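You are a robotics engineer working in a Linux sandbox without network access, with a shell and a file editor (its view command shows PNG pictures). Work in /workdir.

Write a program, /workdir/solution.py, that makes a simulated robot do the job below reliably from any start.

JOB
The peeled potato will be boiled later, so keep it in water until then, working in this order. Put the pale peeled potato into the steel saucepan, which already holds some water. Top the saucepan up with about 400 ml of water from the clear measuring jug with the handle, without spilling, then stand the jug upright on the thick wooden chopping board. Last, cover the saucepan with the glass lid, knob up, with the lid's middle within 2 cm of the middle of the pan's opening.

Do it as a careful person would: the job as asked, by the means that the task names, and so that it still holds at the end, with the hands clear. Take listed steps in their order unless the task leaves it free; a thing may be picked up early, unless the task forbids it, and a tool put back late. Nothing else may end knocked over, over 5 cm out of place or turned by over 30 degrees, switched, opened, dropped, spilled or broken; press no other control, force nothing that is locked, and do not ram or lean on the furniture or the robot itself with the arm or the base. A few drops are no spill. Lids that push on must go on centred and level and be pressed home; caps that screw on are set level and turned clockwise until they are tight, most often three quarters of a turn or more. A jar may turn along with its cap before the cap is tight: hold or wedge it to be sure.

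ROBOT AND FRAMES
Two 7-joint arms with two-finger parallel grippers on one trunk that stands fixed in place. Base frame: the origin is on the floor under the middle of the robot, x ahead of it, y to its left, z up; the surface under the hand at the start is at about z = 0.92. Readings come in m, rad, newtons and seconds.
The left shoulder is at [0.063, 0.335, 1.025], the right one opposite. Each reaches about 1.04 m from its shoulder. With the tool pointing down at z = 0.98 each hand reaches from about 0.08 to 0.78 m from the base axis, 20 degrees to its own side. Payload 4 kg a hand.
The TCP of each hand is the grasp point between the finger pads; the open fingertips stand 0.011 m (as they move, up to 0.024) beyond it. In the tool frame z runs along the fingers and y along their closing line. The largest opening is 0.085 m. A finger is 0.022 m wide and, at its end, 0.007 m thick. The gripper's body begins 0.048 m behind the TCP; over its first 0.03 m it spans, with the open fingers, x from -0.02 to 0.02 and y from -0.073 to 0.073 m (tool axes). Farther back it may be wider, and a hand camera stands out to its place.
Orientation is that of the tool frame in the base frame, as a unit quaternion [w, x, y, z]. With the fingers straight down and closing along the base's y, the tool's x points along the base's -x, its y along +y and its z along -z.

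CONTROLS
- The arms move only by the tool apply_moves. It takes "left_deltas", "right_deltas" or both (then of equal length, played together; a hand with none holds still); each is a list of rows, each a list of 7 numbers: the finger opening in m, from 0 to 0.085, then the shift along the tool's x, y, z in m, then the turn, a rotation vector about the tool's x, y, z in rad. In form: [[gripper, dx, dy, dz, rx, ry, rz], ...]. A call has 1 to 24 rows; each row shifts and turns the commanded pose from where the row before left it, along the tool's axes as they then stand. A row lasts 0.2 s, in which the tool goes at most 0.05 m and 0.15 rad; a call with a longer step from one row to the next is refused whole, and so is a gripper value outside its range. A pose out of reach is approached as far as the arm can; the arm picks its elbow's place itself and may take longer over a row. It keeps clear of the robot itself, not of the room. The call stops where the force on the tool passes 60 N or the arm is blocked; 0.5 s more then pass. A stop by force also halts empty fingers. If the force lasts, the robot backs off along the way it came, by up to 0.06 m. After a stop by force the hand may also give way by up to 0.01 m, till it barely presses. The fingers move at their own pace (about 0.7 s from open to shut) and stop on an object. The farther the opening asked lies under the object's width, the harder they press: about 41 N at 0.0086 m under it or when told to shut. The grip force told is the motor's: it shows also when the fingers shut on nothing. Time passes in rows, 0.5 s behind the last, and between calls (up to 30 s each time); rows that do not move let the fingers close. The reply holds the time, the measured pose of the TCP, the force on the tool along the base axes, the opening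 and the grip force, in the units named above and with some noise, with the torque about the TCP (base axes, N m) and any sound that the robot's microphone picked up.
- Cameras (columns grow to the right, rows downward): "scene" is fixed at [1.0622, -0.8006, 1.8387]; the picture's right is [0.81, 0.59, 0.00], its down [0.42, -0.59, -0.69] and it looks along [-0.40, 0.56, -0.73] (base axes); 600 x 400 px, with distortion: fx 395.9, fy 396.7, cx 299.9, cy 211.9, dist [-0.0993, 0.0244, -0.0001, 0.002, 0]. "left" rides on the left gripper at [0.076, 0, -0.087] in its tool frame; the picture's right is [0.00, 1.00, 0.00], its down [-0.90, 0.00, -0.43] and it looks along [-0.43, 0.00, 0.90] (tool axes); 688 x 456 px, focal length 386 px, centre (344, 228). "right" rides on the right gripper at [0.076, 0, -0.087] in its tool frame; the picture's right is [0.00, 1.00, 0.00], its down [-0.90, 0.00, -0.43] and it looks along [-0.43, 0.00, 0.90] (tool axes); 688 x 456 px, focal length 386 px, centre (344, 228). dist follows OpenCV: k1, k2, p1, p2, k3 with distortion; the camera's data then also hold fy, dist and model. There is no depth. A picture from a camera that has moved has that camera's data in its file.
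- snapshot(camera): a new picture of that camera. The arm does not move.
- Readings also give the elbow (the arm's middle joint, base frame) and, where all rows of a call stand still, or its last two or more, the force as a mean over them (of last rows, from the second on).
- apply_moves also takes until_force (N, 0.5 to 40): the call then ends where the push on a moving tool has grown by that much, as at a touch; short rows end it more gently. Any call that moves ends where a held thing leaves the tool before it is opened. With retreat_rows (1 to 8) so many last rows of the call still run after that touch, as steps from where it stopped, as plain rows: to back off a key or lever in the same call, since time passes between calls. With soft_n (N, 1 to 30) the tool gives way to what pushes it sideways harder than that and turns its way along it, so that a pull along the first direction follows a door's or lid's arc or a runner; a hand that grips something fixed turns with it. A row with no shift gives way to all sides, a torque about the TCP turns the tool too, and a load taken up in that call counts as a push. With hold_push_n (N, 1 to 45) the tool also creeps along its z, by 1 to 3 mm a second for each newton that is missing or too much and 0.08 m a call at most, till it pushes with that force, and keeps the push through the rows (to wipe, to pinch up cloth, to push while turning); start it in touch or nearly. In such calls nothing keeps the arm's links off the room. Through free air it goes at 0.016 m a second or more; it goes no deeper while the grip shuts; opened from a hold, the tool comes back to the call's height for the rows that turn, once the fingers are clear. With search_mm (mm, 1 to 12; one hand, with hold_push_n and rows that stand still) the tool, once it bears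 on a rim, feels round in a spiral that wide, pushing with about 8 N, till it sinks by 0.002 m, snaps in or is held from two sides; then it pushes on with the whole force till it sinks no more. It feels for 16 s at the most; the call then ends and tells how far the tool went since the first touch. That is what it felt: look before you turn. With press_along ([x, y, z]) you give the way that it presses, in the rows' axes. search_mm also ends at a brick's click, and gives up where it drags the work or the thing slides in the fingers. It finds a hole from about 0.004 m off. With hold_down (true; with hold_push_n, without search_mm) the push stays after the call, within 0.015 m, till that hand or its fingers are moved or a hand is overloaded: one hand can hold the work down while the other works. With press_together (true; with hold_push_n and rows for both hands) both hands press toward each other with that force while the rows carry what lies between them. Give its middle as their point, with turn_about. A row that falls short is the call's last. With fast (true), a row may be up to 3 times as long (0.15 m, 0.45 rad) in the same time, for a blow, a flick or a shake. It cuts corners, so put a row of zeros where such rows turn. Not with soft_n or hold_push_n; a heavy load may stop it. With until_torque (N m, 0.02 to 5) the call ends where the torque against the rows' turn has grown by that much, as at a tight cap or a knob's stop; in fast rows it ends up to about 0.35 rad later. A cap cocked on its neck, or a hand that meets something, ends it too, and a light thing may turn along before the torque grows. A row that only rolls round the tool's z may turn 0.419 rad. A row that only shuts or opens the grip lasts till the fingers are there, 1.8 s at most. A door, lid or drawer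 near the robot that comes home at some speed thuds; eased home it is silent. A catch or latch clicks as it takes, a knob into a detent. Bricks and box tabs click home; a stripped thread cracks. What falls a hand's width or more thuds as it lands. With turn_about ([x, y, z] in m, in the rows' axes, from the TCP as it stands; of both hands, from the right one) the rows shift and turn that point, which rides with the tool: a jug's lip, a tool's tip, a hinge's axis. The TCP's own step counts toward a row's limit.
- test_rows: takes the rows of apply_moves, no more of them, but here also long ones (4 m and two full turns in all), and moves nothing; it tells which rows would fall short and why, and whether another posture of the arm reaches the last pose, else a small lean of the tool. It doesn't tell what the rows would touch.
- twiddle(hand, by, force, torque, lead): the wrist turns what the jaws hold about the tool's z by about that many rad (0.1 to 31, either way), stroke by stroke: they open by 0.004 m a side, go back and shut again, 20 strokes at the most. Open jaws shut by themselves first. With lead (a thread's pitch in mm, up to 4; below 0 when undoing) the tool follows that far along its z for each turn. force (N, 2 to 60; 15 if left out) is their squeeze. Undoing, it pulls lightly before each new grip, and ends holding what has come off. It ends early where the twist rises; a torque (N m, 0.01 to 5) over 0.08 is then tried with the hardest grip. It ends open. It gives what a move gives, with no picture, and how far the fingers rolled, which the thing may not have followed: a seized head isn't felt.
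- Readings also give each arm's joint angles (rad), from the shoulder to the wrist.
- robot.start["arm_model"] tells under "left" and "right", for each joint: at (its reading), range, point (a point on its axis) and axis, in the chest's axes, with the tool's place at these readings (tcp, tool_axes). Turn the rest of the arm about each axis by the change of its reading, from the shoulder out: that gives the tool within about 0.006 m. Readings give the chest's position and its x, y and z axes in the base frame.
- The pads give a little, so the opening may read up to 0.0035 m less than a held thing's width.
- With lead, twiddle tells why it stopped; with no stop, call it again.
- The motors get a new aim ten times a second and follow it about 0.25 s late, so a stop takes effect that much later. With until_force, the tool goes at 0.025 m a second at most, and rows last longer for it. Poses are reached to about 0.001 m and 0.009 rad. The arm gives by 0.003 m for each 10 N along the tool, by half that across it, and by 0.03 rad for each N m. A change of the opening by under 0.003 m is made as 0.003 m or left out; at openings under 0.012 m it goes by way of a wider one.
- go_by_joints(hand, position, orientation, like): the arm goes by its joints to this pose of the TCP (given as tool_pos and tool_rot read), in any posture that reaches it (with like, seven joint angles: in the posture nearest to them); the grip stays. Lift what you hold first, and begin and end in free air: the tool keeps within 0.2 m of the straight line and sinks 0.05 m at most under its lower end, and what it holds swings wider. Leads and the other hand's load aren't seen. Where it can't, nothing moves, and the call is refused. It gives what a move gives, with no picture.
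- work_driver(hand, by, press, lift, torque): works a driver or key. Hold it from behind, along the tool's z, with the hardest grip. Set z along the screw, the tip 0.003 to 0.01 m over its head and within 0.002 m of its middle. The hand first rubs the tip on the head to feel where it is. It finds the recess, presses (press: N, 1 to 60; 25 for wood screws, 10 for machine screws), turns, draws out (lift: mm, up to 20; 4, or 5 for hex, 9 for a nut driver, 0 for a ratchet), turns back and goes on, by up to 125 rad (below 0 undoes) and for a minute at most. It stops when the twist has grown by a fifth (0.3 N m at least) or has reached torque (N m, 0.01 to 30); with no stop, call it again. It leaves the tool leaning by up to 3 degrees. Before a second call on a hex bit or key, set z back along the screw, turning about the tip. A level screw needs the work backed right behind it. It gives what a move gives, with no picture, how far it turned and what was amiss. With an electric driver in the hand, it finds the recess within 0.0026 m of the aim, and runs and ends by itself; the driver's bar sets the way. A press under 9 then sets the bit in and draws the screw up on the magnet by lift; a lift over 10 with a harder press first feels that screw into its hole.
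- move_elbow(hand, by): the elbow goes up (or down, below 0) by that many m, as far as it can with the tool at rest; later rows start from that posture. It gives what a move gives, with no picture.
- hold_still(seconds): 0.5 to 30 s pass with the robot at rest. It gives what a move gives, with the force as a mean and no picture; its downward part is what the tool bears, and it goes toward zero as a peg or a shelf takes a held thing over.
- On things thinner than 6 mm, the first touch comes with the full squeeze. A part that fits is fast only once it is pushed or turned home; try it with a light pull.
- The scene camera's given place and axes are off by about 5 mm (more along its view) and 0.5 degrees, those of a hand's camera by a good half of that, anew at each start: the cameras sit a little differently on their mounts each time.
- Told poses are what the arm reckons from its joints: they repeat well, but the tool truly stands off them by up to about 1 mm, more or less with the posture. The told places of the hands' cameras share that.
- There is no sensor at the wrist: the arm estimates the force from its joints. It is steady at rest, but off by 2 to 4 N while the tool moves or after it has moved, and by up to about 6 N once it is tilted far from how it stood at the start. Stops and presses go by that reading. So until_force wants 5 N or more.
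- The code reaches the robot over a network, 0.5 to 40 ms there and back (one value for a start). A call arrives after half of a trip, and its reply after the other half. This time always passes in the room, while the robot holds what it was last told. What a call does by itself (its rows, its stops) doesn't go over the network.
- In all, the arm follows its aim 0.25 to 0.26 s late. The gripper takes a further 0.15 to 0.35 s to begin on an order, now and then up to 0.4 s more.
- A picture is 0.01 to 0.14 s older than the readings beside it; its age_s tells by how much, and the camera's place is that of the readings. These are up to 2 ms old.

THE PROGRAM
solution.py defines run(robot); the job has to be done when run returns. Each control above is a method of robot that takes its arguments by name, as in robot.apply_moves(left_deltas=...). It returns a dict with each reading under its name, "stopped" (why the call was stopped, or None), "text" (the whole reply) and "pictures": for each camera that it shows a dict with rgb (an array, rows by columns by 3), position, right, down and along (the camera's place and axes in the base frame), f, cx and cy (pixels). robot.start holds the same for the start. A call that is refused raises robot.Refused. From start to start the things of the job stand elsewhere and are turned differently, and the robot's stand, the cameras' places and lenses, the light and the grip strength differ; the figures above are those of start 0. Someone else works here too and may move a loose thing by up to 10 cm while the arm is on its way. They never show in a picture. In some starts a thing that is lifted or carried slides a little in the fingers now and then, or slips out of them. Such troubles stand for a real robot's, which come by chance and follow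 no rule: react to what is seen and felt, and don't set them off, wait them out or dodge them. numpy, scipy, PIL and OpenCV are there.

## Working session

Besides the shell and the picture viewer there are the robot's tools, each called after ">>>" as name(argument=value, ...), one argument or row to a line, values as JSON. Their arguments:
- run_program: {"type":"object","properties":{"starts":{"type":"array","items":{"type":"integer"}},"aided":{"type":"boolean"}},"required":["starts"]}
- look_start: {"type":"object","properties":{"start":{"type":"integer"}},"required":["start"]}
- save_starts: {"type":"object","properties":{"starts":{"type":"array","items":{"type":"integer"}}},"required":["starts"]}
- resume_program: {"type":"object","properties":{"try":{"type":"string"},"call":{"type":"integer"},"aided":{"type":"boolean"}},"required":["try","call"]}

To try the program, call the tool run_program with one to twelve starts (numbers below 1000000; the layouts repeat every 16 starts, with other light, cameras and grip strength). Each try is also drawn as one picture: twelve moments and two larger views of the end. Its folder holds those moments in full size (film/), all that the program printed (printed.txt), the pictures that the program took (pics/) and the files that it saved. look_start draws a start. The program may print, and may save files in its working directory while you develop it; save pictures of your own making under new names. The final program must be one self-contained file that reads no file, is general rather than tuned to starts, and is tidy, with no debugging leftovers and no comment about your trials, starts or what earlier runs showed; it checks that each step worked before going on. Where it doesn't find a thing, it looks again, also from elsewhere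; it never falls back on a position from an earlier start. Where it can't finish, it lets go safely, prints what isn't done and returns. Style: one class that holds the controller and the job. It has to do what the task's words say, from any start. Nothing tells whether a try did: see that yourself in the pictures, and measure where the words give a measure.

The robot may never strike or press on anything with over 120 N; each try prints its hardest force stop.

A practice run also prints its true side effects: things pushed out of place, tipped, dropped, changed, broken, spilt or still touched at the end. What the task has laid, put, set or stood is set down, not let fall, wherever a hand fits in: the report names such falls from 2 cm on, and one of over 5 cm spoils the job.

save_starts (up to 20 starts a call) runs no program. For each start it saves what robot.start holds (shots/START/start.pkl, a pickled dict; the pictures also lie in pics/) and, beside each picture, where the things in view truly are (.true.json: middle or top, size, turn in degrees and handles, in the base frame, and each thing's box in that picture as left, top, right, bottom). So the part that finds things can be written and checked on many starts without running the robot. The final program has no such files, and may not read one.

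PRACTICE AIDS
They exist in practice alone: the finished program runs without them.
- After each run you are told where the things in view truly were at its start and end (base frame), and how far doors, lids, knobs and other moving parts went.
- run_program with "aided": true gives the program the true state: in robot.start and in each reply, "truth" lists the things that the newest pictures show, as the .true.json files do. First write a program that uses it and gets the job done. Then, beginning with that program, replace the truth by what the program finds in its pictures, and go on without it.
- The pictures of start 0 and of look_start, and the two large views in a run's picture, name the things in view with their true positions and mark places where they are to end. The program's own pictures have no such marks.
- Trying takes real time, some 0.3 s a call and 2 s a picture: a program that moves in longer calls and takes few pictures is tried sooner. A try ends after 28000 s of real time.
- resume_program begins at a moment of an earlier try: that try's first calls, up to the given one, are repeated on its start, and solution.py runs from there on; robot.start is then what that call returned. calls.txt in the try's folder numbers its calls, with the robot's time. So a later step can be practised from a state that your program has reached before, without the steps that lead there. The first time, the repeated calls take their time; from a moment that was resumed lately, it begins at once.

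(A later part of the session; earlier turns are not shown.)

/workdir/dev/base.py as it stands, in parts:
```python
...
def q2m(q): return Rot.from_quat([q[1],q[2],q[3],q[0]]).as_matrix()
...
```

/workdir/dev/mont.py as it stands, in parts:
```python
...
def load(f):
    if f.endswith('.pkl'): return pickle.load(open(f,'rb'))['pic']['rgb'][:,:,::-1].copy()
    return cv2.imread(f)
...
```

```bash
cd /workdir; cat dev/v_find.py
```

```text
from v_core import *

PAN_RIM, PAN_RADIUS = 0.097, 0.0885
JUG_HEIGHT, JUG_RADIUS = 0.144, 0.0590


def transform(curve, places, yaws):
    """A curve given in a thing's own axes, at many places and yaws."""
    c, s = np.cos(yaws)[:, None], np.sin(yaws)[:, None]
    points, tangents = (np.stack([c * a[:, 0] - s * a[:, 1], s * a[:, 0] + c * a[:, 1], 0 * c + a[:, 2]], -1) for a in curve)
    return points + places[:, None], tangents


def ring(radius, height, count=60):
    return circle(height * UP, radius, count)


def jug_rim(count=90):
    angles = wrap(np.arange(count) * 2 * np.pi / count - np.pi)
    radii = JUG_RADIUS + 0.0116 * np.cos(np.clip(angles / rad(33), -1, 1) * np.pi / 2) ** 2 * (1 - 0.35 * np.clip(np.abs(angles) / rad(15), 0, 1) ** 2)
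    points = radii[:, None] * heading(angles + np.pi) + JUG_HEIGHT * UP
    return points, unit(np.roll(points, -1, 0) - np.roll(points, 1, 0))


def bar(start, end, half_width, height, count):
    return segments([[[start, y, height], [end, y, height]] for y in (-half_width, half_width)], count)


ROUND = {"saucepan": ring(PAN_RADIUS, PAN_RIM),
         "lid": join(ring(0.090, 0.008, 40), ring(0.079, 0.011, 40), ring(0.020, 0.054, 12)),
         "jug": ring(JUG_RADIUS, JUG_HEIGHT),
         "bowl": ring(0.089, 0.125)}
SHAPE = {"saucepan": join(ROUND["saucepan"], bar(0.11, 0.24, 0.0105, 0.092, 12)),
         "lid": ROUND["lid"], "bowl": ROUND["bowl"],
         "jug": join(jug_rim(), bar(0.064, 0.095, 0.0100, 0.135, 8), ring(0.049, 0.006, 30))}


def match(pic, curve, places, yaws, blur=0):
    support, seen = edge_support(pic, *transform(curve, places, yaws), blur)
    return support.sum(1) / np.maximum(seen.sum(1), 0.6 * seen.shape[1])


def candidates(pic, kind, floor, near, reach, count=5):
    """The best-fitting (score, place, yaw) of a round thing standing at a height, best first."""
    steps = np.arange(-reach, reach + 1e-6, 0.004)
    grid = np.stack(np.meshgrid(near[0] + steps, near[1] + steps, floor, indexing="ij"), -1).reshape(-1, 3)
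    u, v = project(pic, grid + ROUND[kind][0][0, 2] * UP)
    inside = (u > 0) & (u < pic["rgb"].shape[1]) & (v > 0) & (v < pic["rgb"].shape[0])
    scores = np.full(len(grid), -1.0)
    scores[inside] = match(pic, ROUND[kind], grid[inside], np.zeros(inside.sum()), 1.5)
    found = []
    for _ in range(count):
        place = grid[np.argmax(scores)]
        scores[np.linalg.norm(grid - place, axis=1) < 0.025] = -1
        yaws = rad(np.arange(0, 360, 3))
        yaw = yaws[np.argmax(match(pic, SHAPE[kind], np.tile(place, (len(yaws), 1)), yaws, 1.5))]
        found.append(refine(pic, kind, place, yaw))
    return sorted(found, key=lambda item: -item[0])


def refine(pic, kind, place, yaw, dz=1e-5):
    score = lambda rows, blur: match(pic, SHAPE[kind], rows[:, :3], rows[:, 3], blur)
    best = fit(score, [*place, yaw], [0.002, 0.002, dz, 0.05], (3, 1.5, 1.5, 0, 0, 0), 200)
    return float(score(best[None], 0)[0]), best[:3], best[3]


def redness(pic):
    """Thin red strokes, such as the jug's scale, as a picture of 0 to 1."""
    red, green, blue = np.moveaxis(cv2.GaussianBlur(pic["rgb"].astype(np.float32), (0, 0), 0.8), 2, 0)
    excess = (red - green - 1.2 * np.abs(green - blue)) / (red + 30)
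    return np.clip(cv2.morphologyEx(excess, cv2.MORPH_TOPHAT, np.ones((9, 9))) / 0.25, 0, 1) * (excess > 0.03)


def scale_marks(pic, foot, axes):
    """The red marks on the near wall of the jug, as points in the jug's own axes."""
    v, u = np.nonzero(redness(pic) > 0.45)
    rays = unit(backproject(pic, u, v, 0.0) - pic["position"])
    points = (pic["position"] - foot + rays[:, None] * np.arange(0.03, 0.25, 0.00025)[:, None]) @ axes
    inside = np.linalg.norm(points[..., :2], axis=-1) < 0.0495 + 0.072 * points[..., 2]
    points = points[np.arange(len(rays)), np.argmax(inside, 1)][inside.any(1)]
    return points[(points[:, 2] > 0.03) & (points[:, 2] < 0.137)]


def slipped(grip, rows):
    """Poses of a pinched jug in the tool's axes after rows of (slide, spin, roll, shift)."""
    foot, axes = grip
    roll = turn(rows[:, 2:3] * [0, 1, 0])
    return roll @ foot + rows[:, :1] * UP + rows[:, 3:] * [1, 0, 0], roll @ axes @ turn(rows[:, 1:2] * UP)


def track_marks(pic, marks, grip):
    """How the jug has slipped in the pinch, as a row for slipped(), and how well its marks are seen."""
    red = redness(pic)
    blurred = {blur: cv2.GaussianBlur(red, (0, 0), blur + 0.5) for blur in (0, 1, 2, 3)}
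    marks = marks[::len(marks) // 200 + 1]

    def score(rows, blur):
        feet, axes = slipped(grip, np.vstack([np.zeros(4), rows]))
        points = pic["tcp"] + (marks @ axes.transpose(0, 2, 1) + feet[:, None]) @ pic["axes"].T
        depth = np.linalg.norm(points - pic["position"], axis=-1)
        return (sample(blurred[blur], *project(pic, points)) * (depth[0] / depth) ** 1.5).mean(1)[1:]

    grid = np.stack(np.meshgrid(np.arange(-0.003, 0.045, 0.003), rad(np.arange(-20, 21, 2.5)),
                                rad(np.arange(-9, 19, 3.0)), 0.0), -1).reshape(-1, 4)
    starts = grid[np.argsort(-score(grid, 3))[:24:4]]
    fits = np.array([fit(score, start, [0.002, 0.03, 0.03, 0.0005], (2, 1, 1, 0, 0), 200) for start in starts])
    scores = score(fits, 0)
    return fits[np.argmax(scores)], scores


POTATO = np.array([0.054, 0.027, 0.0235])
BOARD = np.array([0.2145, 0.22, 0.04])


def potato_in(pic, floor):
    """(misfit, middle, yaw) of the pale yellow oval that is most like the potato lying at a height."""
    red, green, blue = np.moveaxis(cv2.GaussianBlur(pic["rgb"].astype(np.float32), (0, 0), 1.5), 2, 0)
    hue = (green - blue) / np.maximum(red - blue + 8, 1) * np.clip((red - blue - 10) / 15, 0, 1)
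    hue[blue > 225] = 1
    found = [(np.inf, None, None)]
    for level in np.arange(0.56, 0.86, 0.02):
        mask = cv2.morphologyEx(np.uint8((hue > level) * pic["clear"]), cv2.MORPH_OPEN, np.ones((7, 7)))
        for outline in cv2.findContours(mask, cv2.RETR_EXTERNAL, cv2.CHAIN_APPROX_SIMPLE)[0]:
            area, hull = cv2.contourArea(outline), cv2.convexHull(outline)
            if area < 400:
                continue
            points = backproject(pic, hull[:, 0, 0], hull[:, 0, 1], floor + POTATO[2])
            m = cv2.moments(np.float32(1000 * points[:, :2]))
            middle = np.array([m["m10"] / m["m00"] / 1000, m["m01"] / m["m00"] / 1000, floor + POTATO[2]])
            slant = (middle - pic["position"])[:2] / (middle - pic["position"])[2]
            spread = 4e-6 * np.array([[m["mu20"], m["mu11"]], [m["mu11"], m["mu02"]]]) / m["m00"]
            squares, axes = np.linalg.eigh(spread - POTATO[2] ** 2 * np.outer(slant, slant))
            half = np.sqrt(np.maximum(squares[::-1], 0))
            misfit = np.abs(half / POTATO[:2] - 1).sum() + 2 * (1 - area / cv2.contourArea(hull))
            found.append((misfit, middle, azimuth(axes[:, 1]), half, level))
    return min(found, key=lambda item: item[0])


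def board_in(pics):
    """(score, place, yaw) of the chopping board: a warm-coloured square with a raised outline."""
    x, y, z = BOARD
    corners = np.array([[-x, -y, z], [-x, y, z], [x, y, z], [x, -y, z]])
    outline = segments(np.stack([corners, np.roll(corners, -1, 0)], 1), 8)
    inner = np.vstack([outline[0] * [k, k, 1] for k in (0.9, 0.5)])
    outer = outline[0] * [1.12, 1.12, 1]
    warmth = []
    for pic in pics:
        excess = cv2.GaussianBlur(pic["rgb"][..., 0] - pic["rgb"][..., 2].astype(np.float32), (0, 0), 4)
        warmth.append(np.dstack([np.clip(excess / np.percentile(excess, 80), 0, 1), np.ones_like(excess)]) * pic["clear"][..., None])

    def mean_warmth(points, rows):
        places = transform((points, points), rows[:, :3], rows[:, 3])[0]
        total = sum(sample(image, *project(pic, places)).sum(1) for pic, image in zip(pics, warmth))
        return total[:, 0] / np.maximum(total[:, 1], 0.4 * len(points) * len(pics))

    def score(rows, blur):
        edges = np.mean([match(pic, dense if blur < 4 else outline, rows[:, :3], rows[:, 3], blur) for pic in pics], 0)
        return mean_warmth(inner, rows) - mean_warmth(outer, rows) + edges

    dense = segments(np.stack([corners, np.roll(corners, -1, 0)], 1), 25)
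    grid = np.stack(np.meshgrid(np.arange(0.45, 1.0, 0.02), np.arange(-0.5, 0.5, 0.02), TABLE, rad(np.arange(-45, 45, 7.5))), -1).reshape(-1, 4)
    starts = grid[np.argsort(-score(grid, 6))[:20:4]]
    fits = np.array([fit(score, start, [0.012, 0.012, 1e-5, 0.06], (4, 4, 3, 3, 1.5, 1.5, 0, 0), 200) for start in starts])
    scores = score(fits, 0)
    best = fits[np.argmax(scores)]
    return scores, best[:3], best[3]


def pan_handle(pic, place):
    """Azimuth of the saucepan's handle: a bright bar that leaves the rim."""
    yaws = rad(np.arange(0, 360, 2))
    blue = np.log(cv2.GaussianBlur(pic["rgb"][..., 2].astype(np.float32), (0, 0), 1.5) + 20)
    line = np.linspace([0.10, 0, 0.084], [0.17, 0, 0.093], 12)
    values = []
    for side in (0, -0.017, 0.017):
        points = transform((line + [0, side, 0], line), np.tile(place, (len(yaws), 1)), yaws)[0]
        values.append(sample(np.dstack([blue, pic["clear"]]), *project(pic, points)))
    values = np.array(values)
    contrast = np.clip(values[0, ..., 0] - values[1:, ..., 0].max(0), -0.3, 0.6) * values[..., 1].min(0)
    return yaws[np.argmax(contrast.mean(1))], contrast.mean(1)
```

```bash
cd /workdir; cat dev/base.py; cat dev/e5.py
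```

```text
import numpy as np, pickle, cv2
from scipy.spatial.transform import Rotation as Rot
rad=np.radians
UP=np.array([0,0,1.])
def q2m(q): return Rot.from_quat([q[1],q[2],q[3],q[0]]).as_matrix()
def m2q(m):
    q=Rot.from_matrix(m).as_quat(); return [float(q[3]),float(q[0]),float(q[1]),float(q[2])]
def rv(v): return Rot.from_rotvec(v).as_matrix()
def Rz(a): return rv([0,0,a])
def hd(a): return np.array([np.cos(a),np.sin(a),0])
def wrap(a): return (a+np.pi)%(2*np.pi)-np.pi
R0=np.diag([1.,-1,-1])
CAMP=np.array([0.076,0,-0.087]); CAMA=np.array([-0.43,0,0.903]); CT=np.arcsin(0.43)
SH={'left':np.array([0.063,0.335,1.025]),'right':np.array([0.063,-0.335,1.025])}
def unit(v): v=np.array(v,float); return v/np.linalg.norm(v)
def tool(az,lean=0,toward=None):
    """fingers down, camera on side az, fingers leaning to point toward `toward`"""
    toward=az if toward is None else toward
    return rv(np.cross(hd(toward),UP)*lean)@Rz(az)@R0
def split(R):
    ax=np.cross(-UP,R[:,2]); s=np.linalg.norm(ax)
    t=ax/s*np.arctan2(s,-R[2,2]) if s>1e-9 else np.zeros(3)
    x=rv(-t)@R[:,0]
    return np.arctan2(x[1],x[0]),t
def view_pose(target,dist,R):
    return np.array(target)-dist*(R@CAMA)-R@CAMP,R
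class Base:
    def __init__(s,robot):
        s.r=robot; s.st=robot.start; s.grip={'left':0.085,'right':0.085}; s.n=0
        s.truth={}
        s.upd(robot.start)
    def upd(s,d):
        s.st={**s.st,**d}
        for t in (d.get('truth') or []):
            if isinstance(t,dict): s.truth[t['name']]=t
        return d
    def pose(s,h): return np.array(s.st[h+'_tool_pos']),q2m(s.st[h+'_tool_rot'])
    def bearing(s,h,p): d=p-SH[h]; return np.arctan2(d[1],d[0])
    def rows(s,h,path):
        p,R=s.pose(h); out=[]
        for p1,R1 in path:
            out.append([s.grip[h],*(R.T@(p1-p)),*Rot.from_matrix(R.T@R1).as_rotvec()]); p,R=p1,R1
        return [[float(x) for x in r] for r in out]
    def line(s,h,p1,R1,v=0.04,w=0.13,ease=False,start=None):
        p,R=s.pose(h) if start is None else start
        a0,t0=split(R); a1,t1=split(R1)
        mid=s.bearing(h,p)+(1 if h=='right' else -1)*s.st[h+'_joint angles'][6]*(0.5 if start is None else 0)
        a0=mid+wrap(a0-mid); b=s.bearing(h,p1); a1=b+wrap(a1-b)
        n=max(np.linalg.norm(p1-p)/v,np.hypot(a1-a0,np.linalg.norm(t1-t0))/w)
        n=max(1,int(np.ceil(n*(1.57 if ease else 1))))
        u=np.arange(1,n+1)/n
        if ease: u=(1-np.cos(np.pi*u))/2
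        return [(p+(p1-p)*k,rv(t0+(t1-t0)*k)@Rz(a0+(a1-a0)*k)@R0) for k in u]
    def play(s,h,rows,**k):
        for i in range(0,len(rows),24):
            d=s.upd(s.r.apply_moves(**{h+'_deltas':rows[i:i+24]},**k))
            if d['stopped']: print('stopped',d['stopped']); break
        return d
    def move(s,h,p,R=None,v=0.04,w=0.13,ease=False,**k):
        if R is None: R=s.pose(h)[1]
        p=np.array(p,float)
        d=s.play(h,s.rows(h,s.line(h,p,R,v,w,ease)),**k)
        p1,R1=s.pose(h)
        e=np.linalg.norm(p1-p); a=np.linalg.norm(Rot.from_matrix(R.T@R1).as_rotvec())
        if e>0.004 or a>0.03: print('short',h,round(e,4),round(a,3),s.st[h+'_joint angles'])
        return d
    def setgrip(s,h,g):
        s.grip[h]=g
        return s.play(h,[[g,0,0,0,0,0,0]])
    def tell(s,h,tag):
        t=s.st
        print(tag,t['clock'],t[h+'_tool_pos'],'F',t[h+'_ft_force'],'T',t[h+'_wrist_torque'],'w',t[h+'_gripper_width'],t[h+'_grasp_force'],'q',np.round(t[h+'_joint angles'],2).tolist())
    def snap(s,c,name=None):
        d=s.upd(s.r.snapshot(camera=c)); p=d['pictures'][c]
        if name: pickle.dump({'pic':p,'truth':dict(s.truth),'st':{k:v for k,v in s.st.items() if k not in('pictures','truth')}},open(name+'.pkl','wb'))
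        return p
def margin(h,p,R):
    w=p-0.3095*R[:,2]-SH[h]; d=np.linalg.norm(w); a,f=0.4208,0.3143
    if d>0.728: return 0.728-d-0.01
    u=w/d; n=unit(UP-u*u[2]); x=(d*d+a*a-f*f)/(2*d); e=u*x+n*np.sqrt(max(a*a-x*x,0)); fa=unit(w-e)
    j6=np.arccos(fa@R[:,2]); j7=np.arccos(np.clip(unit(fa-R[:,2]*(fa@R[:,2]))@R[:,0],-1,1))
    return min((0.728-d)*8,2.0-j6,(2.95-j7)*0.5)
def both(b,pl,pr):
    L=b.rows('left',b.line('left',*pl,v=0.045,w=0.14)); Rr=b.rows('right',b.line('right',*pr,v=0.045,w=0.14)); n=max(len(L),len(Rr))
    L+=[[b.grip['left']]+[0.]*6]*(n-len(L)); Rr+=[[b.grip['right']]+[0.]*6]*(n-len(Rr))
    for i in range(0,n,24): b.upd(b.r.apply_moves(left_deltas=L[i:i+24],right_deltas=Rr[i:i+24]))
def cam_at(c,az,out): R=tool(az,CT+out); return np.array(c)-R@CAMP,R
def look_pose(b,h,t,dist):
    t=np.array(t); az=b.bearing(h,t)
    for out in rad([0,5,10,15,20,25,30,40]):
        p,R=view_pose(t,dist,tool(az,CT+out))
        if margin(h,p,R)>0.08: break
    return p,R
def run(robot):
    b=Base(robot); H='right'; L='left'
    T=b.truth
    def jug():
        j=T['measuring jug']; psi=rad(j['yaw']); c=np.array(j['centre'])-0.0165*hd(psi); c[2]=0.92; return c,psi
    def pan():
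        pn=T['saucepan']; c=np.array(pn['centre'])-0.083*hd(rad(pn['yaw'])); c[2]=1.017; return c,rad(pn['yaw'])
    def rep(name,h=H,what='measuring jug'):
        b.snap(h,name); j=T[what]; t=b.st
        print(name,j['centre'],j['yaw'],'tilt',j['tilt'],'tcp',t[h+'_tool_pos'],'w',t[h+'_gripper_width'],t[h+'_grasp_force'],'F',t[h+'_ft_force'],'q',np.round(t[h+'_joint angles'],1).tolist())
    def park(h): s=1 if h==L else -1; return cam_at([0.47,s*0.42,1.40],0,rad(-8))
    both(b,cam_at([0.46,0.27,1.42],0,rad(-10)),cam_at([0.46,-0.27,1.42],0,rad(-10))); b.snap(L,'near_l'); b.snap(H,'near_r'); b.snap('scene','near_s')
    both(b,cam_at([0.60,0.20,1.40],0,rad(20)),cam_at([0.60,-0.20,1.40],0,rad(20))); b.snap(L,'far_l'); b.snap(H,'far_r')
    both(b,look_pose(b,L,pan()[0],0.33),park(H)); b.snap(L,'pan_top')
    def approach(h,what,tag,plan,steps,op):
        for k in range(4):
            c0=np.array(T[what]['centre']); g,R=plan()
            if k: b.move(h,b.pose(h)[0]+0.04*UP)
            for i,d in enumerate(steps):
                if i==len(steps)-1: b.setgrip(h,op)
                b.move(h,g-d*R[:,2],R,v=0.03 if i else 0.04,**({'until_force':8} if d==0 else {})); rep(f'{tag}_hover{k}{i}',h,what)
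                if np.linalg.norm(np.array(T[what]['centre'])-c0)>0.005: print('MOVED',what,'at',d,np.array(T[what]['centre'])-c0); b.grip[h]=0.085; break
            else: return g,R
    def pplan():
        t=T['peeled potato']; c=np.array(t['centre']); yaw=rad(t['yaw']); best=None
        for az in (yaw,yaw+np.pi):
            for lean in rad([0,5,10,15,20,25,30,35,40]):
                z=tool(0,lean,b.bearing(L,c))[:,2]; y=unit(np.cross(z,hd(az))); R=np.column_stack([np.cross(y,z),y,z])
                g=c+0.003*UP+abs(y[2])*0.03*UP
                m=min(margin(L,g,R),margin(L,g-0.09*z,R))
                if m>0.05 and np.sin(az)>0 and (best is None or lean<best[0]): best=(lean,g,R,az)
        return best[1:3]
    g,R=approach(L,'peeled potato','pot',pplan,[0.12,0.08,0.055,0],0.085); az=split(R)[0]
    b.setgrip(L,0); b.move(L,g-0.06*R[:,2]+0.04*UP,R,v=0.02); rep('pot_lift',L,'peeled potato')
    pc,_=pan(); R=tool(az)
    b.move(L,pc+0.08*UP,R,ease=True); rep('pot_over',L,'peeled potato'); 
    pc,_=pan()
    b.move(L,[pc[0],pc[1],0.985],R,v=0.02); b.move(L,[pc[0],pc[1],0.945],R,v=0.005,until_force=7); rep('pot_in',L,'peeled potato')
    b.setgrip(L,0.075); b.move(L,pc+0.08*UP,R,v=0.03); b.grip[L]=0.085
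    b.move(L,*look_pose(b,L,pc,0.33)); rep('pot_done',L,'peeled potato')
    # jug
    c,psi=jug()
    both(b,park(L),look_pose(b,H,c,0.42)); rep('jug_top')
    c,psi=jug(); pc,ph=pan(); bd=np.array(T['chopping board']['centre'])+[-0.142,-0.142,0.02]
    def hold(c,psi,sg,cs):
        a=psi+sg*rad(42); return c+0.0575*hd(a)+0.12*UP,tool(a+cs*np.pi/2,rad(4),a+np.pi)
    s=rad(110) if abs(wrap(ph+rad(70)))>rad(40) else rad(130)
    def pp(th,sg,cs):
        g,R=hold(np.zeros(3),s+np.pi,sg,cs); lip=0.069*hd(s)+0.145*UP; M=rv(np.cross(UP,hd(s))*th)
        z=np.interp(th,rad([0,30,45,60,80]),[0.17,0.09,0.055,0.04,0.035])
        Lp=pc-hd(s)*np.interp(th,rad([0,30,45]),[0.07,0.055,0.045])+z*UP
        return Lp+M@(g-lip),M@R
    def score(v):
        return min(margin(H,*hold(c+0.1*UP,psi,*v)),*[margin(H,*pp(th,*v)) for th in rad([0,40,75])],margin(H,*hold(bd,np.pi-v[0]*rad(42),*v)))+0.05*(v[0]==v[1])
    V=[(1,1),(1,-1),(-1,1),(-1,-1)]; pick=[0]
    def jplan():
        nonlocal c,psi
        c,psi=jug(); print([round(float(score(v)),2) for v in V]); pick[0]=max(V,key=score); print(pick[0])
        return hold(c,psi,*pick[0])
    g,R=approach(H,'measuring jug','jug',jplan,[0.13,0.09,0.06,0],0.035); v=pick[0]; b.setgrip(H,0); rep('jug_shut')
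    b.move(H,g+0.11*UP,R,ease=True,v=0.03); rep('jug_lift')
    b.move(H,*pp(0,*v),ease=True); rep('jug_over'); 
    def sweep(a0,a1,step):
        n=int(np.ceil(abs(a1-a0)/step)); b.play(H,b.rows(H,[pp(rad(a),*v) for a in np.linspace(a0,a1,n+1)[1:]]))
    sweep(0,30,4); sweep(30,50,1.5); sweep(50,70,1); b.upd(robot.hold_still(seconds=2)); rep('jug_70'); b.snap('scene','jug_70_s')
    sweep(70,0,4); rep('jug_back')
    g,R=hold(bd,np.pi-v[0]*rad(42),*v)
    b.move(H,g+0.06*UP,R,ease=True); rep('jug_board')
    b.move(H,g+0.015*UP,R,v=0.02); b.move(H,g-0.01*UP,R,v=0.004,until_force=7); rep('jug_set'); b.setgrip(H,0.035)
    b.move(H,g+0.07*UP,R,v=0.02); b.grip[H]=0.085
    b.move(H,*look_pose(b,H,bd+0.07*UP,0.35)); rep('jug_done')
    # lid
    c=np.array(T['saucepan lid']['centre']); c[2]=0.92
    both(b,look_pose(b,L,c,0.36),park(H)); rep('lid_top',L,'saucepan lid')
    c=np.array(T['saucepan lid']['centre']); c[2]=0.92
    def lplan():
        c=np.array(T['saucepan lid']['centre']); c[2]=0.92
        R=tool(b.bearing(L,c),rad(12)); return c+0.06*UP-0.012*R[:,2]*[1,1,0],R
    g,R=approach(L,'saucepan lid','lid',lplan,[0.11,0.07,0.035,0],0.085); b.setgrip(L,0); b.move(L,g+0.13*UP,R,v=0.03); rep('lid_lift',L,'saucepan lid')
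    pc,_=pan(); R=tool(b.bearing(L,pc),rad(12)); g=pc+0.06*UP-0.012*R[:,2]*[1,1,0]
    b.move(L,g+0.035*UP,R,ease=True); rep('lid_over',L,'saucepan lid'); 
    b.move(L,g-0.02*UP,R,v=0.005,until_force=7); rep('lid_set',L,'saucepan lid'); b.setgrip(L,0.07); b.move(L,g+0.06*UP,R); b.grip[L]=0.085
    b.move(L,*look_pose(b,L,pc,0.33)); rep('lid_done',L,'saucepan lid'); print(pc)
    b.move(L,*park(L)); print('END')
```

```bash
cd /workdir; cat dev/ov.py dev/geo.py dev/mont.py; ls runs; ls runs/006_start0; cat runs/006_start0/printed.txt | head -60; cat shots/0/*scene*.true.json 2>/dev/null | head -80; ls shots/0 shots/0/pics
```

```text
import sys; sys.path.insert(0,'/workdir/dev')
from geo import *; from mont import *; from base import *
def L(run,name): return pickle.load(open(f'/workdir/runs/{run}/{name}.pkl','rb'))
def jugtruth(d):
    j=d['truth']['measuring jug']; psi=rad(j['yaw']); c=np.array(j['centre'])-0.0145*hd(psi); c[2]=j['foot_top_z'][0]; return c,psi
def circ(c,r,n=60): a=np.linspace(0,2*np.pi,n,endpoint=False); return np.array(c)+r*np.stack([np.cos(a),np.sin(a),0*a],1)
def dots(im,pic,P,col,s=1):
    for u,v in project(pic,P):
        if abs(u)<3000 and abs(v)<3000: cv2.circle(im,(int(round((u-.5)*s*16)),int(round((v-.5)*s*16))),14,col,-1,cv2.LINE_AA,4)
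def bgr(pic): return pic['rgb'][:,:,::-1].copy()
from v_core import *

import functools
CAX=np.array([[0,1,0],[-0.903,0,-0.43],[-0.43,0,0.903]]); CAX=CAX/np.linalg.norm(CAX,axis=1)[:,None]
def rig(p,tcp,axes,off=np.zeros(3)):
    p=dict(p); p['tcp']=np.array(tcp); p['axes']=axes
    p['position']=p['tcp']+axes@(CAMP+off); p['right'],p['down'],p['along']=CAX@axes.T
    return p
@functools.lru_cache(None)
def offs(run,hand):
    return mount_error(view(run,'far_'+hand[0],cal=False))
def view(run,name,cal=True):
    d=L(run,name); p=d['pic']; st=d['st']
    hand=min(('left','right'),key=lambda h:np.linalg.norm(np.array(st[h+'_tool_pos'])-p['position']))
    p=rig(p,st[hand+'_tool_pos'],q2m(st[hand+'_tool_rot']),offs(run,hand) if cal else np.zeros(3))
    p['opening']=st[hand+'_gripper_width']; p['hand']=hand
    p['clear']=finger_mask(p,p['opening']); p['truth']=d['truth']
    return p
def dots(im,pic,P,col,s=1):
    U,V=project(pic,np.asarray(P).reshape(-1,3))
    for u,v in zip(U,V):
        if abs(u)<3000 and abs(v)<3000: cv2.circle(im,(int(round(((u+.5)*s-.5)*16)),int(round(((v+.5)*s-.5)*16))),14,col,-1,cv2.LINE_AA,4)

RUNS=[f'006_start{k}' for k in (0,1,2,3,4,7,8,11)]
np.set_printoptions(suppress=True,linewidth=200)
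def pantruth(p):
    t=p['truth']['saucepan']; c=np.array(t['centre'])-0.083*hd(rad(t['yaw'])); c[2]=1.017; return c,rad(t['yaw'])
import numpy as np,cv2,pickle
def project(pic,P):
    d=np.asarray(P,float)-pic['position']
    z=d@pic['along']; x=d@pic['right']/z; y=d@pic['down']/z
    if 'dist' in pic:
        k1,k2,p1,p2,k3=pic['dist']; r2=x*x+y*y; g=1+k1*r2+k2*r2**2+k3*r2**3
        x,y=x*g+2*p1*x*y+p2*(r2+2*x*x),y*g+p1*(r2+2*y*y)+2*p2*x*y
    return np.stack([pic['cx']+pic['f']*x,pic['cy']+pic.get('fy',pic['f'])*y],-1)
def ortho(pic,o,ex,ey,xr,yr,res):
    xs=np.arange(xr[0],xr[1],res); ys=np.arange(yr[1],yr[0],-res)
    P=np.array(o)+xs[None,:,None]*np.array(ex)+ys[:,None,None]*np.array(ey)
    uv=project(pic,P).astype(np.float32)-0.5
    return cv2.remap(pic['rgb'][:,:,::-1].copy(),uv[...,0],uv[...,1],cv2.INTER_CUBIC)
def grid(im,xr,yr,res,step=0.01):
    im=im.copy()
    for x in np.arange(np.ceil(xr[0]/step)*step,xr[1],step):
        u=int(round((x-xr[0])/res))
        for y in np.arange(np.ceil(yr[0]/step)*step,yr[1],step):
            v=int(round((yr[1]-y)/res)); cv2.circle(im,(u,v),1,(0,255,0),-1)
        cv2.putText(im,f'{x*100:.0f}',(u-8,12),0,0.4,(0,255,255))
    for y in np.arange(np.ceil(yr[0]/step)*step,yr[1],step):
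        v=int(round((yr[1]-y)/res)); cv2.putText(im,f'{y*100:.0f}',(0,v+4),0,0.4,(0,255,255))
    return im
import sys,cv2,numpy as np,pickle
def load(f):
    if f.endswith('.pkl'): return pickle.load(open(f,'rb'))['pic']['rgb'][:,:,::-1].copy()
    return cv2.imread(f)
def mont(ims,cols,out,scale=1):
    h=max(i.shape[0] for i in ims); w=max(i.shape[1] for i in ims)
    rows=(len(ims)+cols-1)//cols
    m=np.zeros((rows*h,cols*w,3),np.uint8)
    for k,i in enumerate(ims):
        if i.ndim==2: i=cv2.cvtColor(i,cv2.COLOR_GRAY2BGR)
        m[k//cols*h:k//cols*h+i.shape[0],k%cols*w:k%cols*w+i.shape[1]]=i
    if scale!=1: m=cv2.resize(m,None,fx=scale,fy=scale,interpolation=cv2.INTER_AREA if scale<1 else cv2.INTER_CUBIC)
    cv2.imwrite(out,m)
if __name__=='__main__':
    mont([load(f) for f in sys.argv[4:]],int(sys.argv[2]),sys.argv[1],float(sys.argv[3]))
002_start0
003_start0
004_start6
005_start0
006_start0
006_start1
006_start11
006_start2
006_start3
006_start4
006_start7
006_start8
007_start3
008_start3
009_start3
calls.txt
far_l.pkl
far_r.pkl
film
film.png
jug_70.pkl
jug_70_s.pkl
jug_back.pkl
jug_board.pkl
jug_done.pkl
jug_hover00.pkl
jug_hover01.pkl
jug_hover02.pkl
jug_hover03.pkl
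jug_lift.pkl
jug_over.pkl
jug_set.pkl
jug_shut.pkl
jug_top.pkl
lid_done.pkl
lid_hover00.pkl
lid_hover01.pkl
lid_hover02.pkl
lid_hover03.pkl
lid_lift.pkl
lid_over.pkl
lid_set.pkl
lid_top.pkl
near_l.pkl
near_r.pkl
near_s.pkl
pan_top.pkl
pics
pot_done.pkl
pot_hover00.pkl
pot_hover01.pkl
pot_hover02.pkl
pot_hover03.pkl
pot_in.pkl
pot_lift.pkl
pot_over.pkl
printed.txt
solution.py
pot_hover00 [0.74, 0.019, 0.982] -71.0 tilt 25 tcp [0.7028, 0.0369, 1.106] w 0.0853 0.0 F [0.0, 0.6, -0.9] q [0.5, 0.8, 0.4, 0.6, -0.3, 1.5, -2.2]
pot_hover01 [0.74, 0.019, 0.982] -71.0 tilt 25 tcp [0.7152, 0.0302, 1.0668] w 0.0853 0.1 F [1.2, -0.8, -0.6] q [0.5, 0.8, 0.4, 0.6, -0.3, 1.4, -2.2]
pot_hover02 [0.74, 0.019, 0.982] -71.0 tilt 25 tcp [0.7229, 0.027, 1.0442] w 0.0853 0.0 F [1.5, -0.3, -1.4] q [0.5, 0.8, 0.4, 0.7, -0.3, 1.3, -2.2]
pot_hover03 [0.74, 0.019, 0.982] -71.0 tilt 25 tcp [0.7398, 0.0192, 0.9923] w 0.0853 0.0 F [-0.1, -0.3, -1.1] q [0.5, 0.9, 0.4, 0.7, -0.3, 1.2, -2.2]
pot_lift [0.724, 0.03, 1.08] -70.0 tilt 22 tcp [0.7211, 0.0286, 1.0887] w 0.0536 39.8 F [1.7, 0.7, -2.8] q [0.5, 0.8, 0.4, 0.5, -0.3, 1.5, -2.2]
pot_over [0.52, -0.019, 1.089] -71.0 tilt 14 tcp [0.52, -0.0207, 1.0984] w 0.0536 39.9 F [0.7, 1.5, -3.0] q [0.8, 0.7, 0.4, 0.7, -0.2, 1.8, -2.4]
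stopped stopped in row 7 (left hand): the force on the tool changed by as much as was asked; the commanded pose now lies on the row's line, as far along as the tool got
short left 0.0165 0.004 [0.82, 0.714, 0.349, 1.115, -0.229, 1.347, -2.37]
pot_in [0.52, -0.018, 0.952] -71.0 tilt 14 tcp [0.5204, -0.0204, 0.9615] w 0.0536 39.8 F [1.7, 0.8, -0.3] q [0.8, 0.7, 0.3, 1.1, -0.2, 1.3, -2.4]
pot_done [0.521, -0.01, 0.948] -71.0 tilt 3 tcp [0.4953, -0.0014, 1.2348] w 0.0853 0.0 F [2.4, 0.0, -0.7] q [0.6, 0.3, -0.1, 1.0, 0.0, 1.4, -0.0]
jug_top [0.429, -0.452, 0.992] -21.0 tilt 0 tcp [0.384, -0.4366, 1.2292] w 0.0853 0.0 F [1.4, -4.2, 0.3] q [0.1, -0.3, 0.3, 1.6, 0.1, 1.4, -0.1]
[-0.07, -0.12, 0.01, 0.06]
(-1, -1)
jug_hover00 [0.429, -0.452, 0.992] -21.0 tilt 0 tcp [0.4438, -0.5065, 1.1696] w 0.0853 0.0 F [-1.0, -3.3, -2.2] q [-0.1, 0.3, 0.5, 1.1, -0.2, 1.8, -2.1]
jug_hover01 [0.429, -0.452, 0.992] -21.0 tilt 0 tcp [0.4416, -0.5022, 1.1292] w 0.0853 0.0 F [-0.6, -3.8, -0.7] q [-0.1, 0.3, 0.5, 1.3, -0.2, 1.7, -2.1]
jug_hover02 [0.429, -0.452, 0.992] -21.0 tilt 0 tcp [0.4421, -0.5007, 1.1004] w 0.0853 0.1 F [1.0, -3.1, -0.6] q [-0.1, 0.3, 0.5, 1.3, -0.2, 1.6, -2.1]
jug_hover03 [0.429, -0.452, 0.992] -21.0 tilt 0 tcp [0.4394, -0.4968, 1.0394] w 0.0353 0.0 F [-0.6, -2.5, -2.0] q [-0.1, 0.3, 0.5, 1.5, -0.2, 1.4, -2.1]
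jug_shut [0.428, -0.452, 0.992] -21.0 tilt 0 tcp [0.4398, -0.4972, 1.0401] w 0.005 39.0 F [-0.4, -2.6, -2.2] q [-0.1, 0.3, 0.5, 1.5, -0.2, 1.4, -2.1]
jug_lift [0.428, -0.455, 1.098] -24.0 tilt 1 tcp [0.4398, -0.4982, 1.1503] w 0.0047 39.0 F [-2.3, -2.8, -8.7] q [-0.1, 0.3, 0.5, 1.2, -0.2, 1.7, -2.1]
jug_over [0.57, -0.164, 1.112] -73.0 tilt 1 tcp [0.5453, -0.2026, 1.1628] w 0.0047 38.3 F [1.4, -3.0, -8.7] q [-0.1, 0.5, -0.6, 0.9, 0.2, 1.8, 2.4]
jug_70 [0.566, -0.159, 1.106] -84.0 tilt 67 tcp [0.5192, -0.1339, 1.1515] w 0.004 38.1 F [0.7, -6.9, -1.5] q [0.9, 0.7, 0.0, 1.1, 1.0, 1.9, 1.9]
jug_back [0.569, -0.165, 1.107] -76.0 tilt 4 tcp [0.5463, -0.204, 1.1605] w 0.004 37.9 F [-0.3, -1.6, -4.5] q [0.1, 0.5, -0.2, 0.9, 0.0, 1.7, 2.5]
jug_board [0.704, -0.276, 1.087] -144.0 tilt 4 tcp [0.6593, -0.2702, 1.1396] w 0.004 37.4 F [-0.3, -3.2, -4.6] q [0.1, 0.8, 0.0, 0.4, -0.0, 1.9, 1.5]
stopped stopped in row 5 (right hand): the force on the tool changed by as much as was asked; the commanded pose now lies on the row's line, as far along as the tool got
short right 0.0169 0.007 [0.112, 0.695, 0.023, 0.723, -0.002, 1.651, 1.478]
jug_set [0.704, -0.277, 1.033] -146.0 tilt 2 tcp [0.6602, -0.2701, 1.0869] w 0.0032 35.9 F [0.7, -0.9, -2.0] q [0.1, 0.7, 0.0, 0.7, -0.0, 1.7, 1.5]
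jug_done [0.704, -0.276, 1.032] -146.0 tilt 0 tcp [0.6655, -0.2753, 1.2655] w 0.0853 0.0 F [1.6, -4.5, -1.0] q [0.2, 0.4, 0.2, 0.8, -0.1, 1.4, 0.1]
lid_top [0.405, 0.335, 0.949] 148.0 tilt 0 tcp [0.3732, 0.3357, 1.1687] w 0.0853 0.0 F [0.6, 0.4, -0.7] q [0.1, -0.3, 0.1, 1.8, 0.0, 1.2, -0.0]
lid_hover00 [0.405, 0.335, 0.949] 148.0 tilt 0 tcp [0.3796, 0.3345, 1.0879] w 0.0853 0.1 F [-1.0, 0.9, 0.4] q [0.1, -0.1, 0.1, 1.9, 0.0, 1.2, 0.0]
lid_hover01 [0.405, 0.335, 0.949] 148.0 tilt 0 tcp [0.3885, 0.3347, 1.0478] w 0.0853 0.1 F [0.8, 0.2, -0.4] q [0.1, -0.1, 0.1, 2.0, 0.0, 1.1, 0.0]
lid_hover02 [0.405, 0.335, 0.949] 148.0 tilt 0 tcp [0.3954, 0.3353, 1.0147] w 0.0853 0.1 F [0.8, -0.8, -1.9] q [0.1, -0.0, 0.1, 2.0, -0.0, 0.9, 0.0]
lid_hover03 [0.405, 0.335, 0.949] 148.0 tilt 0 tcp [0.4019, 0.3344, 0.9793] w 0.0853 0.0 F [-0.8, -0.3, -0.2] q [0.1, 0.0, 0.1, 2.1, -0.0, 0.8, 0.0]
lid_lift [0.405, 0.336, 1.08] 147.0 tilt 0 tcp [0.4022, 0.3355, 1.1102] w 0.0407 40.8 F [1.5, -0.3, -2.9] q [0.1, -0.1, 0.1, 1.8, 0.0, 1.3, 0.0]
lid_over [0.522, -0.021, 1.082] 109.0 tilt 0 tcp [0.5194, -0.0188, 1.1128] w 0.0407 41.1 F [0.4, 0.9, -3.9] q [0.5, 0.5, -0.2, 1.0, 0.1, 1.4, -0.1]
stopped stopped in row 12 (left hand): the force on the tool changed by as much as was asked; the commanded pose now lies on the row's line, as far along as the tool got
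short left 0.0089 0.005 [0.52, 0.501, -0.229, 1.168, 0.126, 1.272, -0.072]
lid_set [0.52, -0.02, 1.035] 109.0 tilt 0 tcp [0.5179, -0.0188, 1.0659] w 0.0407 40.0 F [-0.7, 0.0, -3.6] q [0.5, 0.5, -0.2, 1.2, 0.1, 1.3, -0.1]
lid_done [0.521, -0.021, 1.035] 109.0 tilt 0 tcp [0.4961, -0.0004, 1.2355] w 0.0853 0.1 F [-0.6, -0.7, 0.0] q [0.5, 0.3, -0.2, 1.0, 0.1, 1.4, -0.0]
[ 0.52  -0.02   1.017]
END
shots/0:
pics
start.pkl

shots/0/pics:
000_left.json
000_left.png
000_left.true.json
000_right.json
000_right.png
000_right.true.json
000_scene.json
000_scene.png
000_scene.true.json
```

View /workdir/start0/pics/000_scene.png

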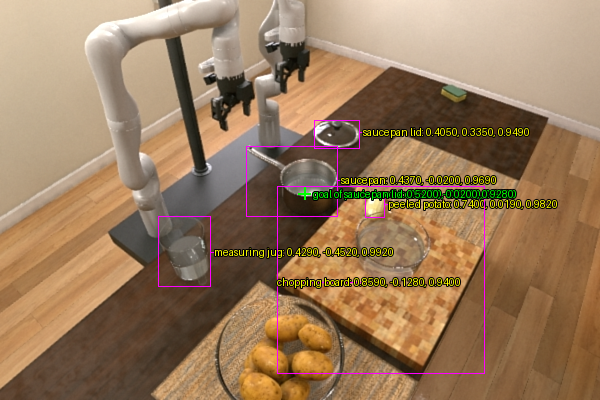

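```bash
cd /workdir; mkdir -p /tmp/v; R=runs/006_start0; python dev/mont.py /tmp/v/m.png 4 0.6 $R/near_l.pkl $R/near_r.pkl $R/far_l.pkl $R/far_r.pkl $R/pot_hover00.pkl $R/pot_hover02.pkl $R/pot_over.pkl $R/pot_done.pkl $R/jug_top.pkl $R/jug_hover01.pkl $R/jug_lift.pkl $R/jug_70.pkl $R/jug_back.pkl $R/jug_board.pkl $R/lid_over.pkl $R/lid_done.pkl; cat shots/0/pics/000_scene.true.json | head -c 2500; cat runs/006_start0/calls.txt | head -20
```

```text
{"time_s": 0.0, "things": [{"name": "peeled potato", "centre": [0.74, 0.019, 0.982], "size": [0.108, 0.054, 0.047], "yaw": -71.0, "tilt": 25, "foot_top_z": [0.949, 1.016], "box": [365, 192, 384, 217]}, {"name": "saucepan", "centre": [0.437, -0.02, 0.969], "size": [0.344, 0.178, 0.097], "yaw": 180.0, "tilt": 0, "foot_top_z": [0.92, 1.017], "handles": [[0.327, -0.02, 1.005]], "box": [246, 146, 337, 216]}, {"name": "measuring jug", "centre": [0.429, -0.452, 0.992], "size": [0.173, 0.12, 0.145], "yaw": -21.0, "tilt": 0, "foot_top_z": [0.92, 1.065], "handles": [[0.504, -0.481, 1.0]], "box": [158, 216, 210, 286]}, {"name": "chopping board", "centre": [0.859, -0.128, 0.94], "size": [0.44, 0.429, 0.04], "yaw": -90.0, "tilt": 0, "foot_top_z": [0.92, 0.96], "box": [277, 186, 484, 373]}, {"name": "saucepan lid", "centre": [0.405, 0.335, 0.949], "size": [0.18, 0.18, 0.058], "yaw": 148.0, "tilt": 0, "foot_top_z": [0.92, 0.978], "handles": [[0.405, 0.335, 0.972]], "box": [314, 120, 359, 148]}]}1 5.2 s apply_moves
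2 5.2 s snapshot
3 5.2 s snapshot
4 5.3 s snapshot
5 6.9 s apply_moves
6 7.0 s snapshot
7 7.0 s snapshot
8 8.9 s apply_moves
9 9.0 s snapshot
10 13.5 s apply_moves
11 13.5 s snapshot
12 14.5 s apply_moves
13 14.5 s snapshot
14 15.4 s apply_moves
15 15.4 s snapshot
16 16.2 s apply_moves
17 18.9 s apply_moves
18 19.0 s snapshot
19 21.0 s apply_moves
20 22.5 s apply_moves
```

View /tmp/v/m.png

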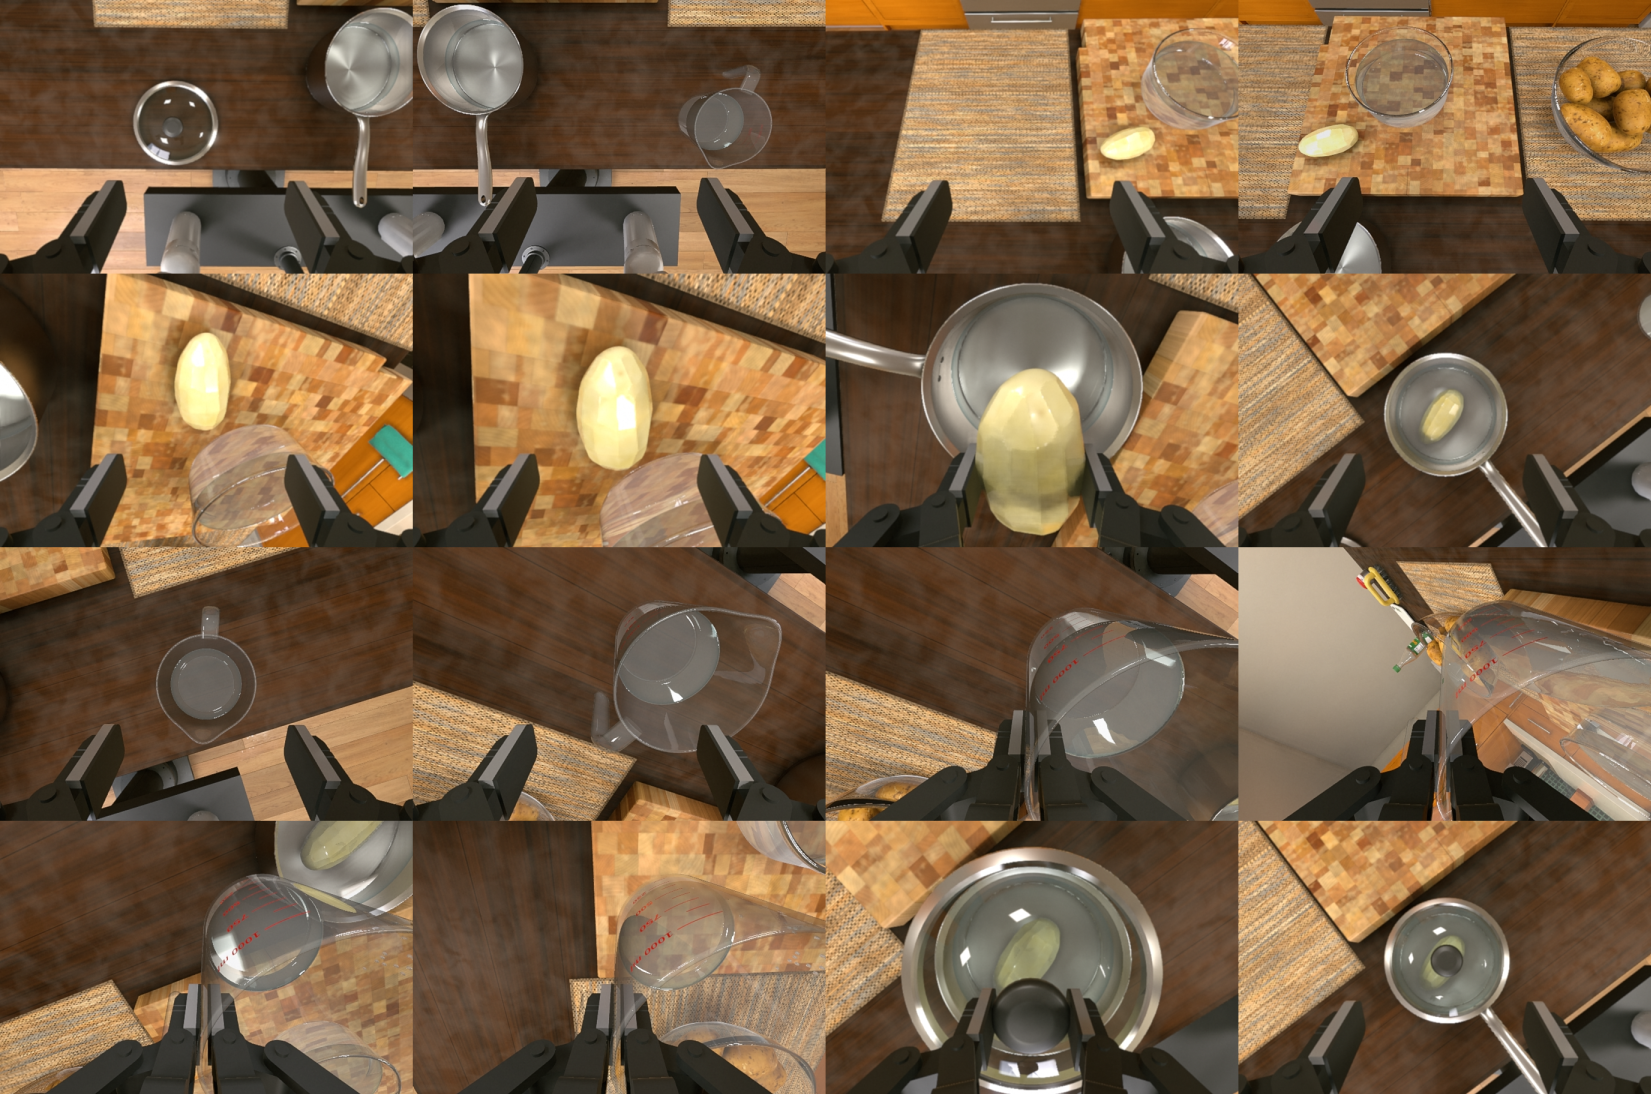

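```bash
cd /workdir; cat > /tmp/v/mt.py <<'E'
import sys; sys.path.insert(0,'/workdir/dev')
from ov import *
import scipy; print(np.__version__,scipy.__version__,cv2.__version__)
for k in range(0,16,3):
    s=pickle.load(open(f'/workdir/shots/{k}/start.pkl','rb'))
    for h in('left','right'):
        p=s['pictures'][h]; R=q2m(s[h+'_tool_rot'])
        print(k,h,np.round((p['position']-s[h+'_tool_pos'])@R,4),np.round(p['along']@R,4),np.round(p['right']@R,4),p['f'],p['cx'],p['cy'],p['rgb'].shape,s[h+'_tool_rot'])
print({k:(v if k not in('pictures','arm_model','text') else '..') for k,v in s.items()}); print(p.keys())
E
python /tmp/v/mt.py
```

```text
2.3.5 1.16.1 4.12.0
0 left [ 0.0774 -0.0001 -0.0873] [-0.4319 -0.0013  0.9019] [0.0016 1.     0.0023] 386.1 344.0 228.0 (456, 688, 3) [-0.001, 0.001, 1.0, 0.001]
0 right [ 0.0763  0.0007 -0.0868] [-0.4313 -0.0011  0.9022] [0.0008 1.     0.0017] 386.1 344.0 228.0 (456, 688, 3) [0.0, 0.0, 1.0, 0.0]
3 left [ 0.0769  0.0008 -0.0875] [-0.4309 -0.0005  0.9024] [0.0008 1.     0.0009] 386.1 344.0 228.0 (456, 688, 3) [0.0, 0.0, 1.0, 0.0]
3 right [ 0.0757  0.0003 -0.0864] [-0.4304  0.0002  0.9026] [0.0017 1.     0.0006] 386.1 344.0 228.0 (456, 688, 3) [0.0, 0.001, 1.0, 0.0]
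6 left [ 0.0759  0.0005 -0.0873] [-0.4321  0.0022  0.9019] [ 0.0016  1.     -0.0017] 386.1 344.0 228.0 (456, 688, 3) [-0.002, -0.001, 1.0, -0.001]
6 right [ 0.0764 -0.0001 -0.0864] [-0.4303  0.0004  0.9027] [ 0.0006  1.     -0.0002] 386.1 344.0 228.0 (456, 688, 3) [0.0, -0.001, 1.0, 0.0]
9 left [ 0.0773  0.     -0.0874] [-0.4297 -0.0014  0.903 ] [-0.0011  1.      0.0011] 386.1 344.0 228.0 (456, 688, 3) [0.0, 0.0, 1.0, 0.0]
9 right [ 0.0765  0.0006 -0.0864] [-0.4306 -0.0012  0.9026] [-0.0009  1.      0.0009] 386.1 344.0 228.0 (456, 688, 3) [0.0, 0.0, 1.0, 0.0]
12 left [ 0.0767  0.0005 -0.0871] [-0.4306 -0.0004  0.9026] [0.     1.     0.0005] 386.1 344.0 228.0 (456, 688, 3) [0.001, -0.001, 1.0, -0.001]
12 right [ 0.0757  0.0004 -0.0863] [-0.4311 -0.0007  0.9023] [-0.0001  1.      0.0007] 386.1 344.0 228.0 (456, 688, 3) [0.0, 0.0, 1.0, 0.0]
15 left [ 0.0757  0.0003 -0.0873] [-0.4304 -0.0021  0.9026] [-0.0019  1.      0.0014] 386.1 344.0 228.0 (456, 688, 3) [0.001, 0.001, 1.0, -0.001]
15 right [ 0.0771 -0.0005 -0.086 ] [-0.4313 -0.0018  0.9022] [-0.0008  1.      0.0017] 386.1 344.0 228.0 (456, 688, 3) [0.0, 0.001, 1.0, 0.0]
{'stopped': None, 'text': '..', 'clock': 0.0, 'left_tool_pos': [0.355, 0.1235, 1.2246], 'left_tool_rot': [0.001, 0.001, 1.0, -0.001], 'left_ft_force': [0.0, 0.0, 0.0], 'left_wrist_torque': [0.0, 0.0, 0.0], 'left_gripper_width': 0.0852, 'left_grasp_force': 0.1, 'left_joint angles': [0.482, 0.147, -0.159, 1.126, 0.024, 1.869, 2.512], 'left_elbow': [0.116, 0.3069, 1.4409], 'right_tool_pos': [0.3423, -0.1563, 1.2546], 'right_tool_rot': [0.0, 0.001, 1.0, 0.0], 'right_ft_force': [0.0, 0.0, 0.0], 'right_wrist_torque': [0.0, 0.0, 0.0], 'right_gripper_width': 0.0852, 'right_grasp_force': 0.1, 'right_joint angles': [0.525, 0.099, -0.026, 1.079, 0.003, 1.963, 2.59],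 'right_elbow': [0.0978, -0.314, 1.444], 'chest position': [-0.0002, -0.0001, 1.0249], 'chest axes': [[1.0, 0.0, 0.0], [0.0, 1.0, 0.0], [0.0, 0.0, 1.0]], 'pictures': '..', 'arm_model': '..'}
dict_keys(['position', 'right', 'down', 'along', 'f', 'cx', 'cy', 'age_s', 'rgb'])
```

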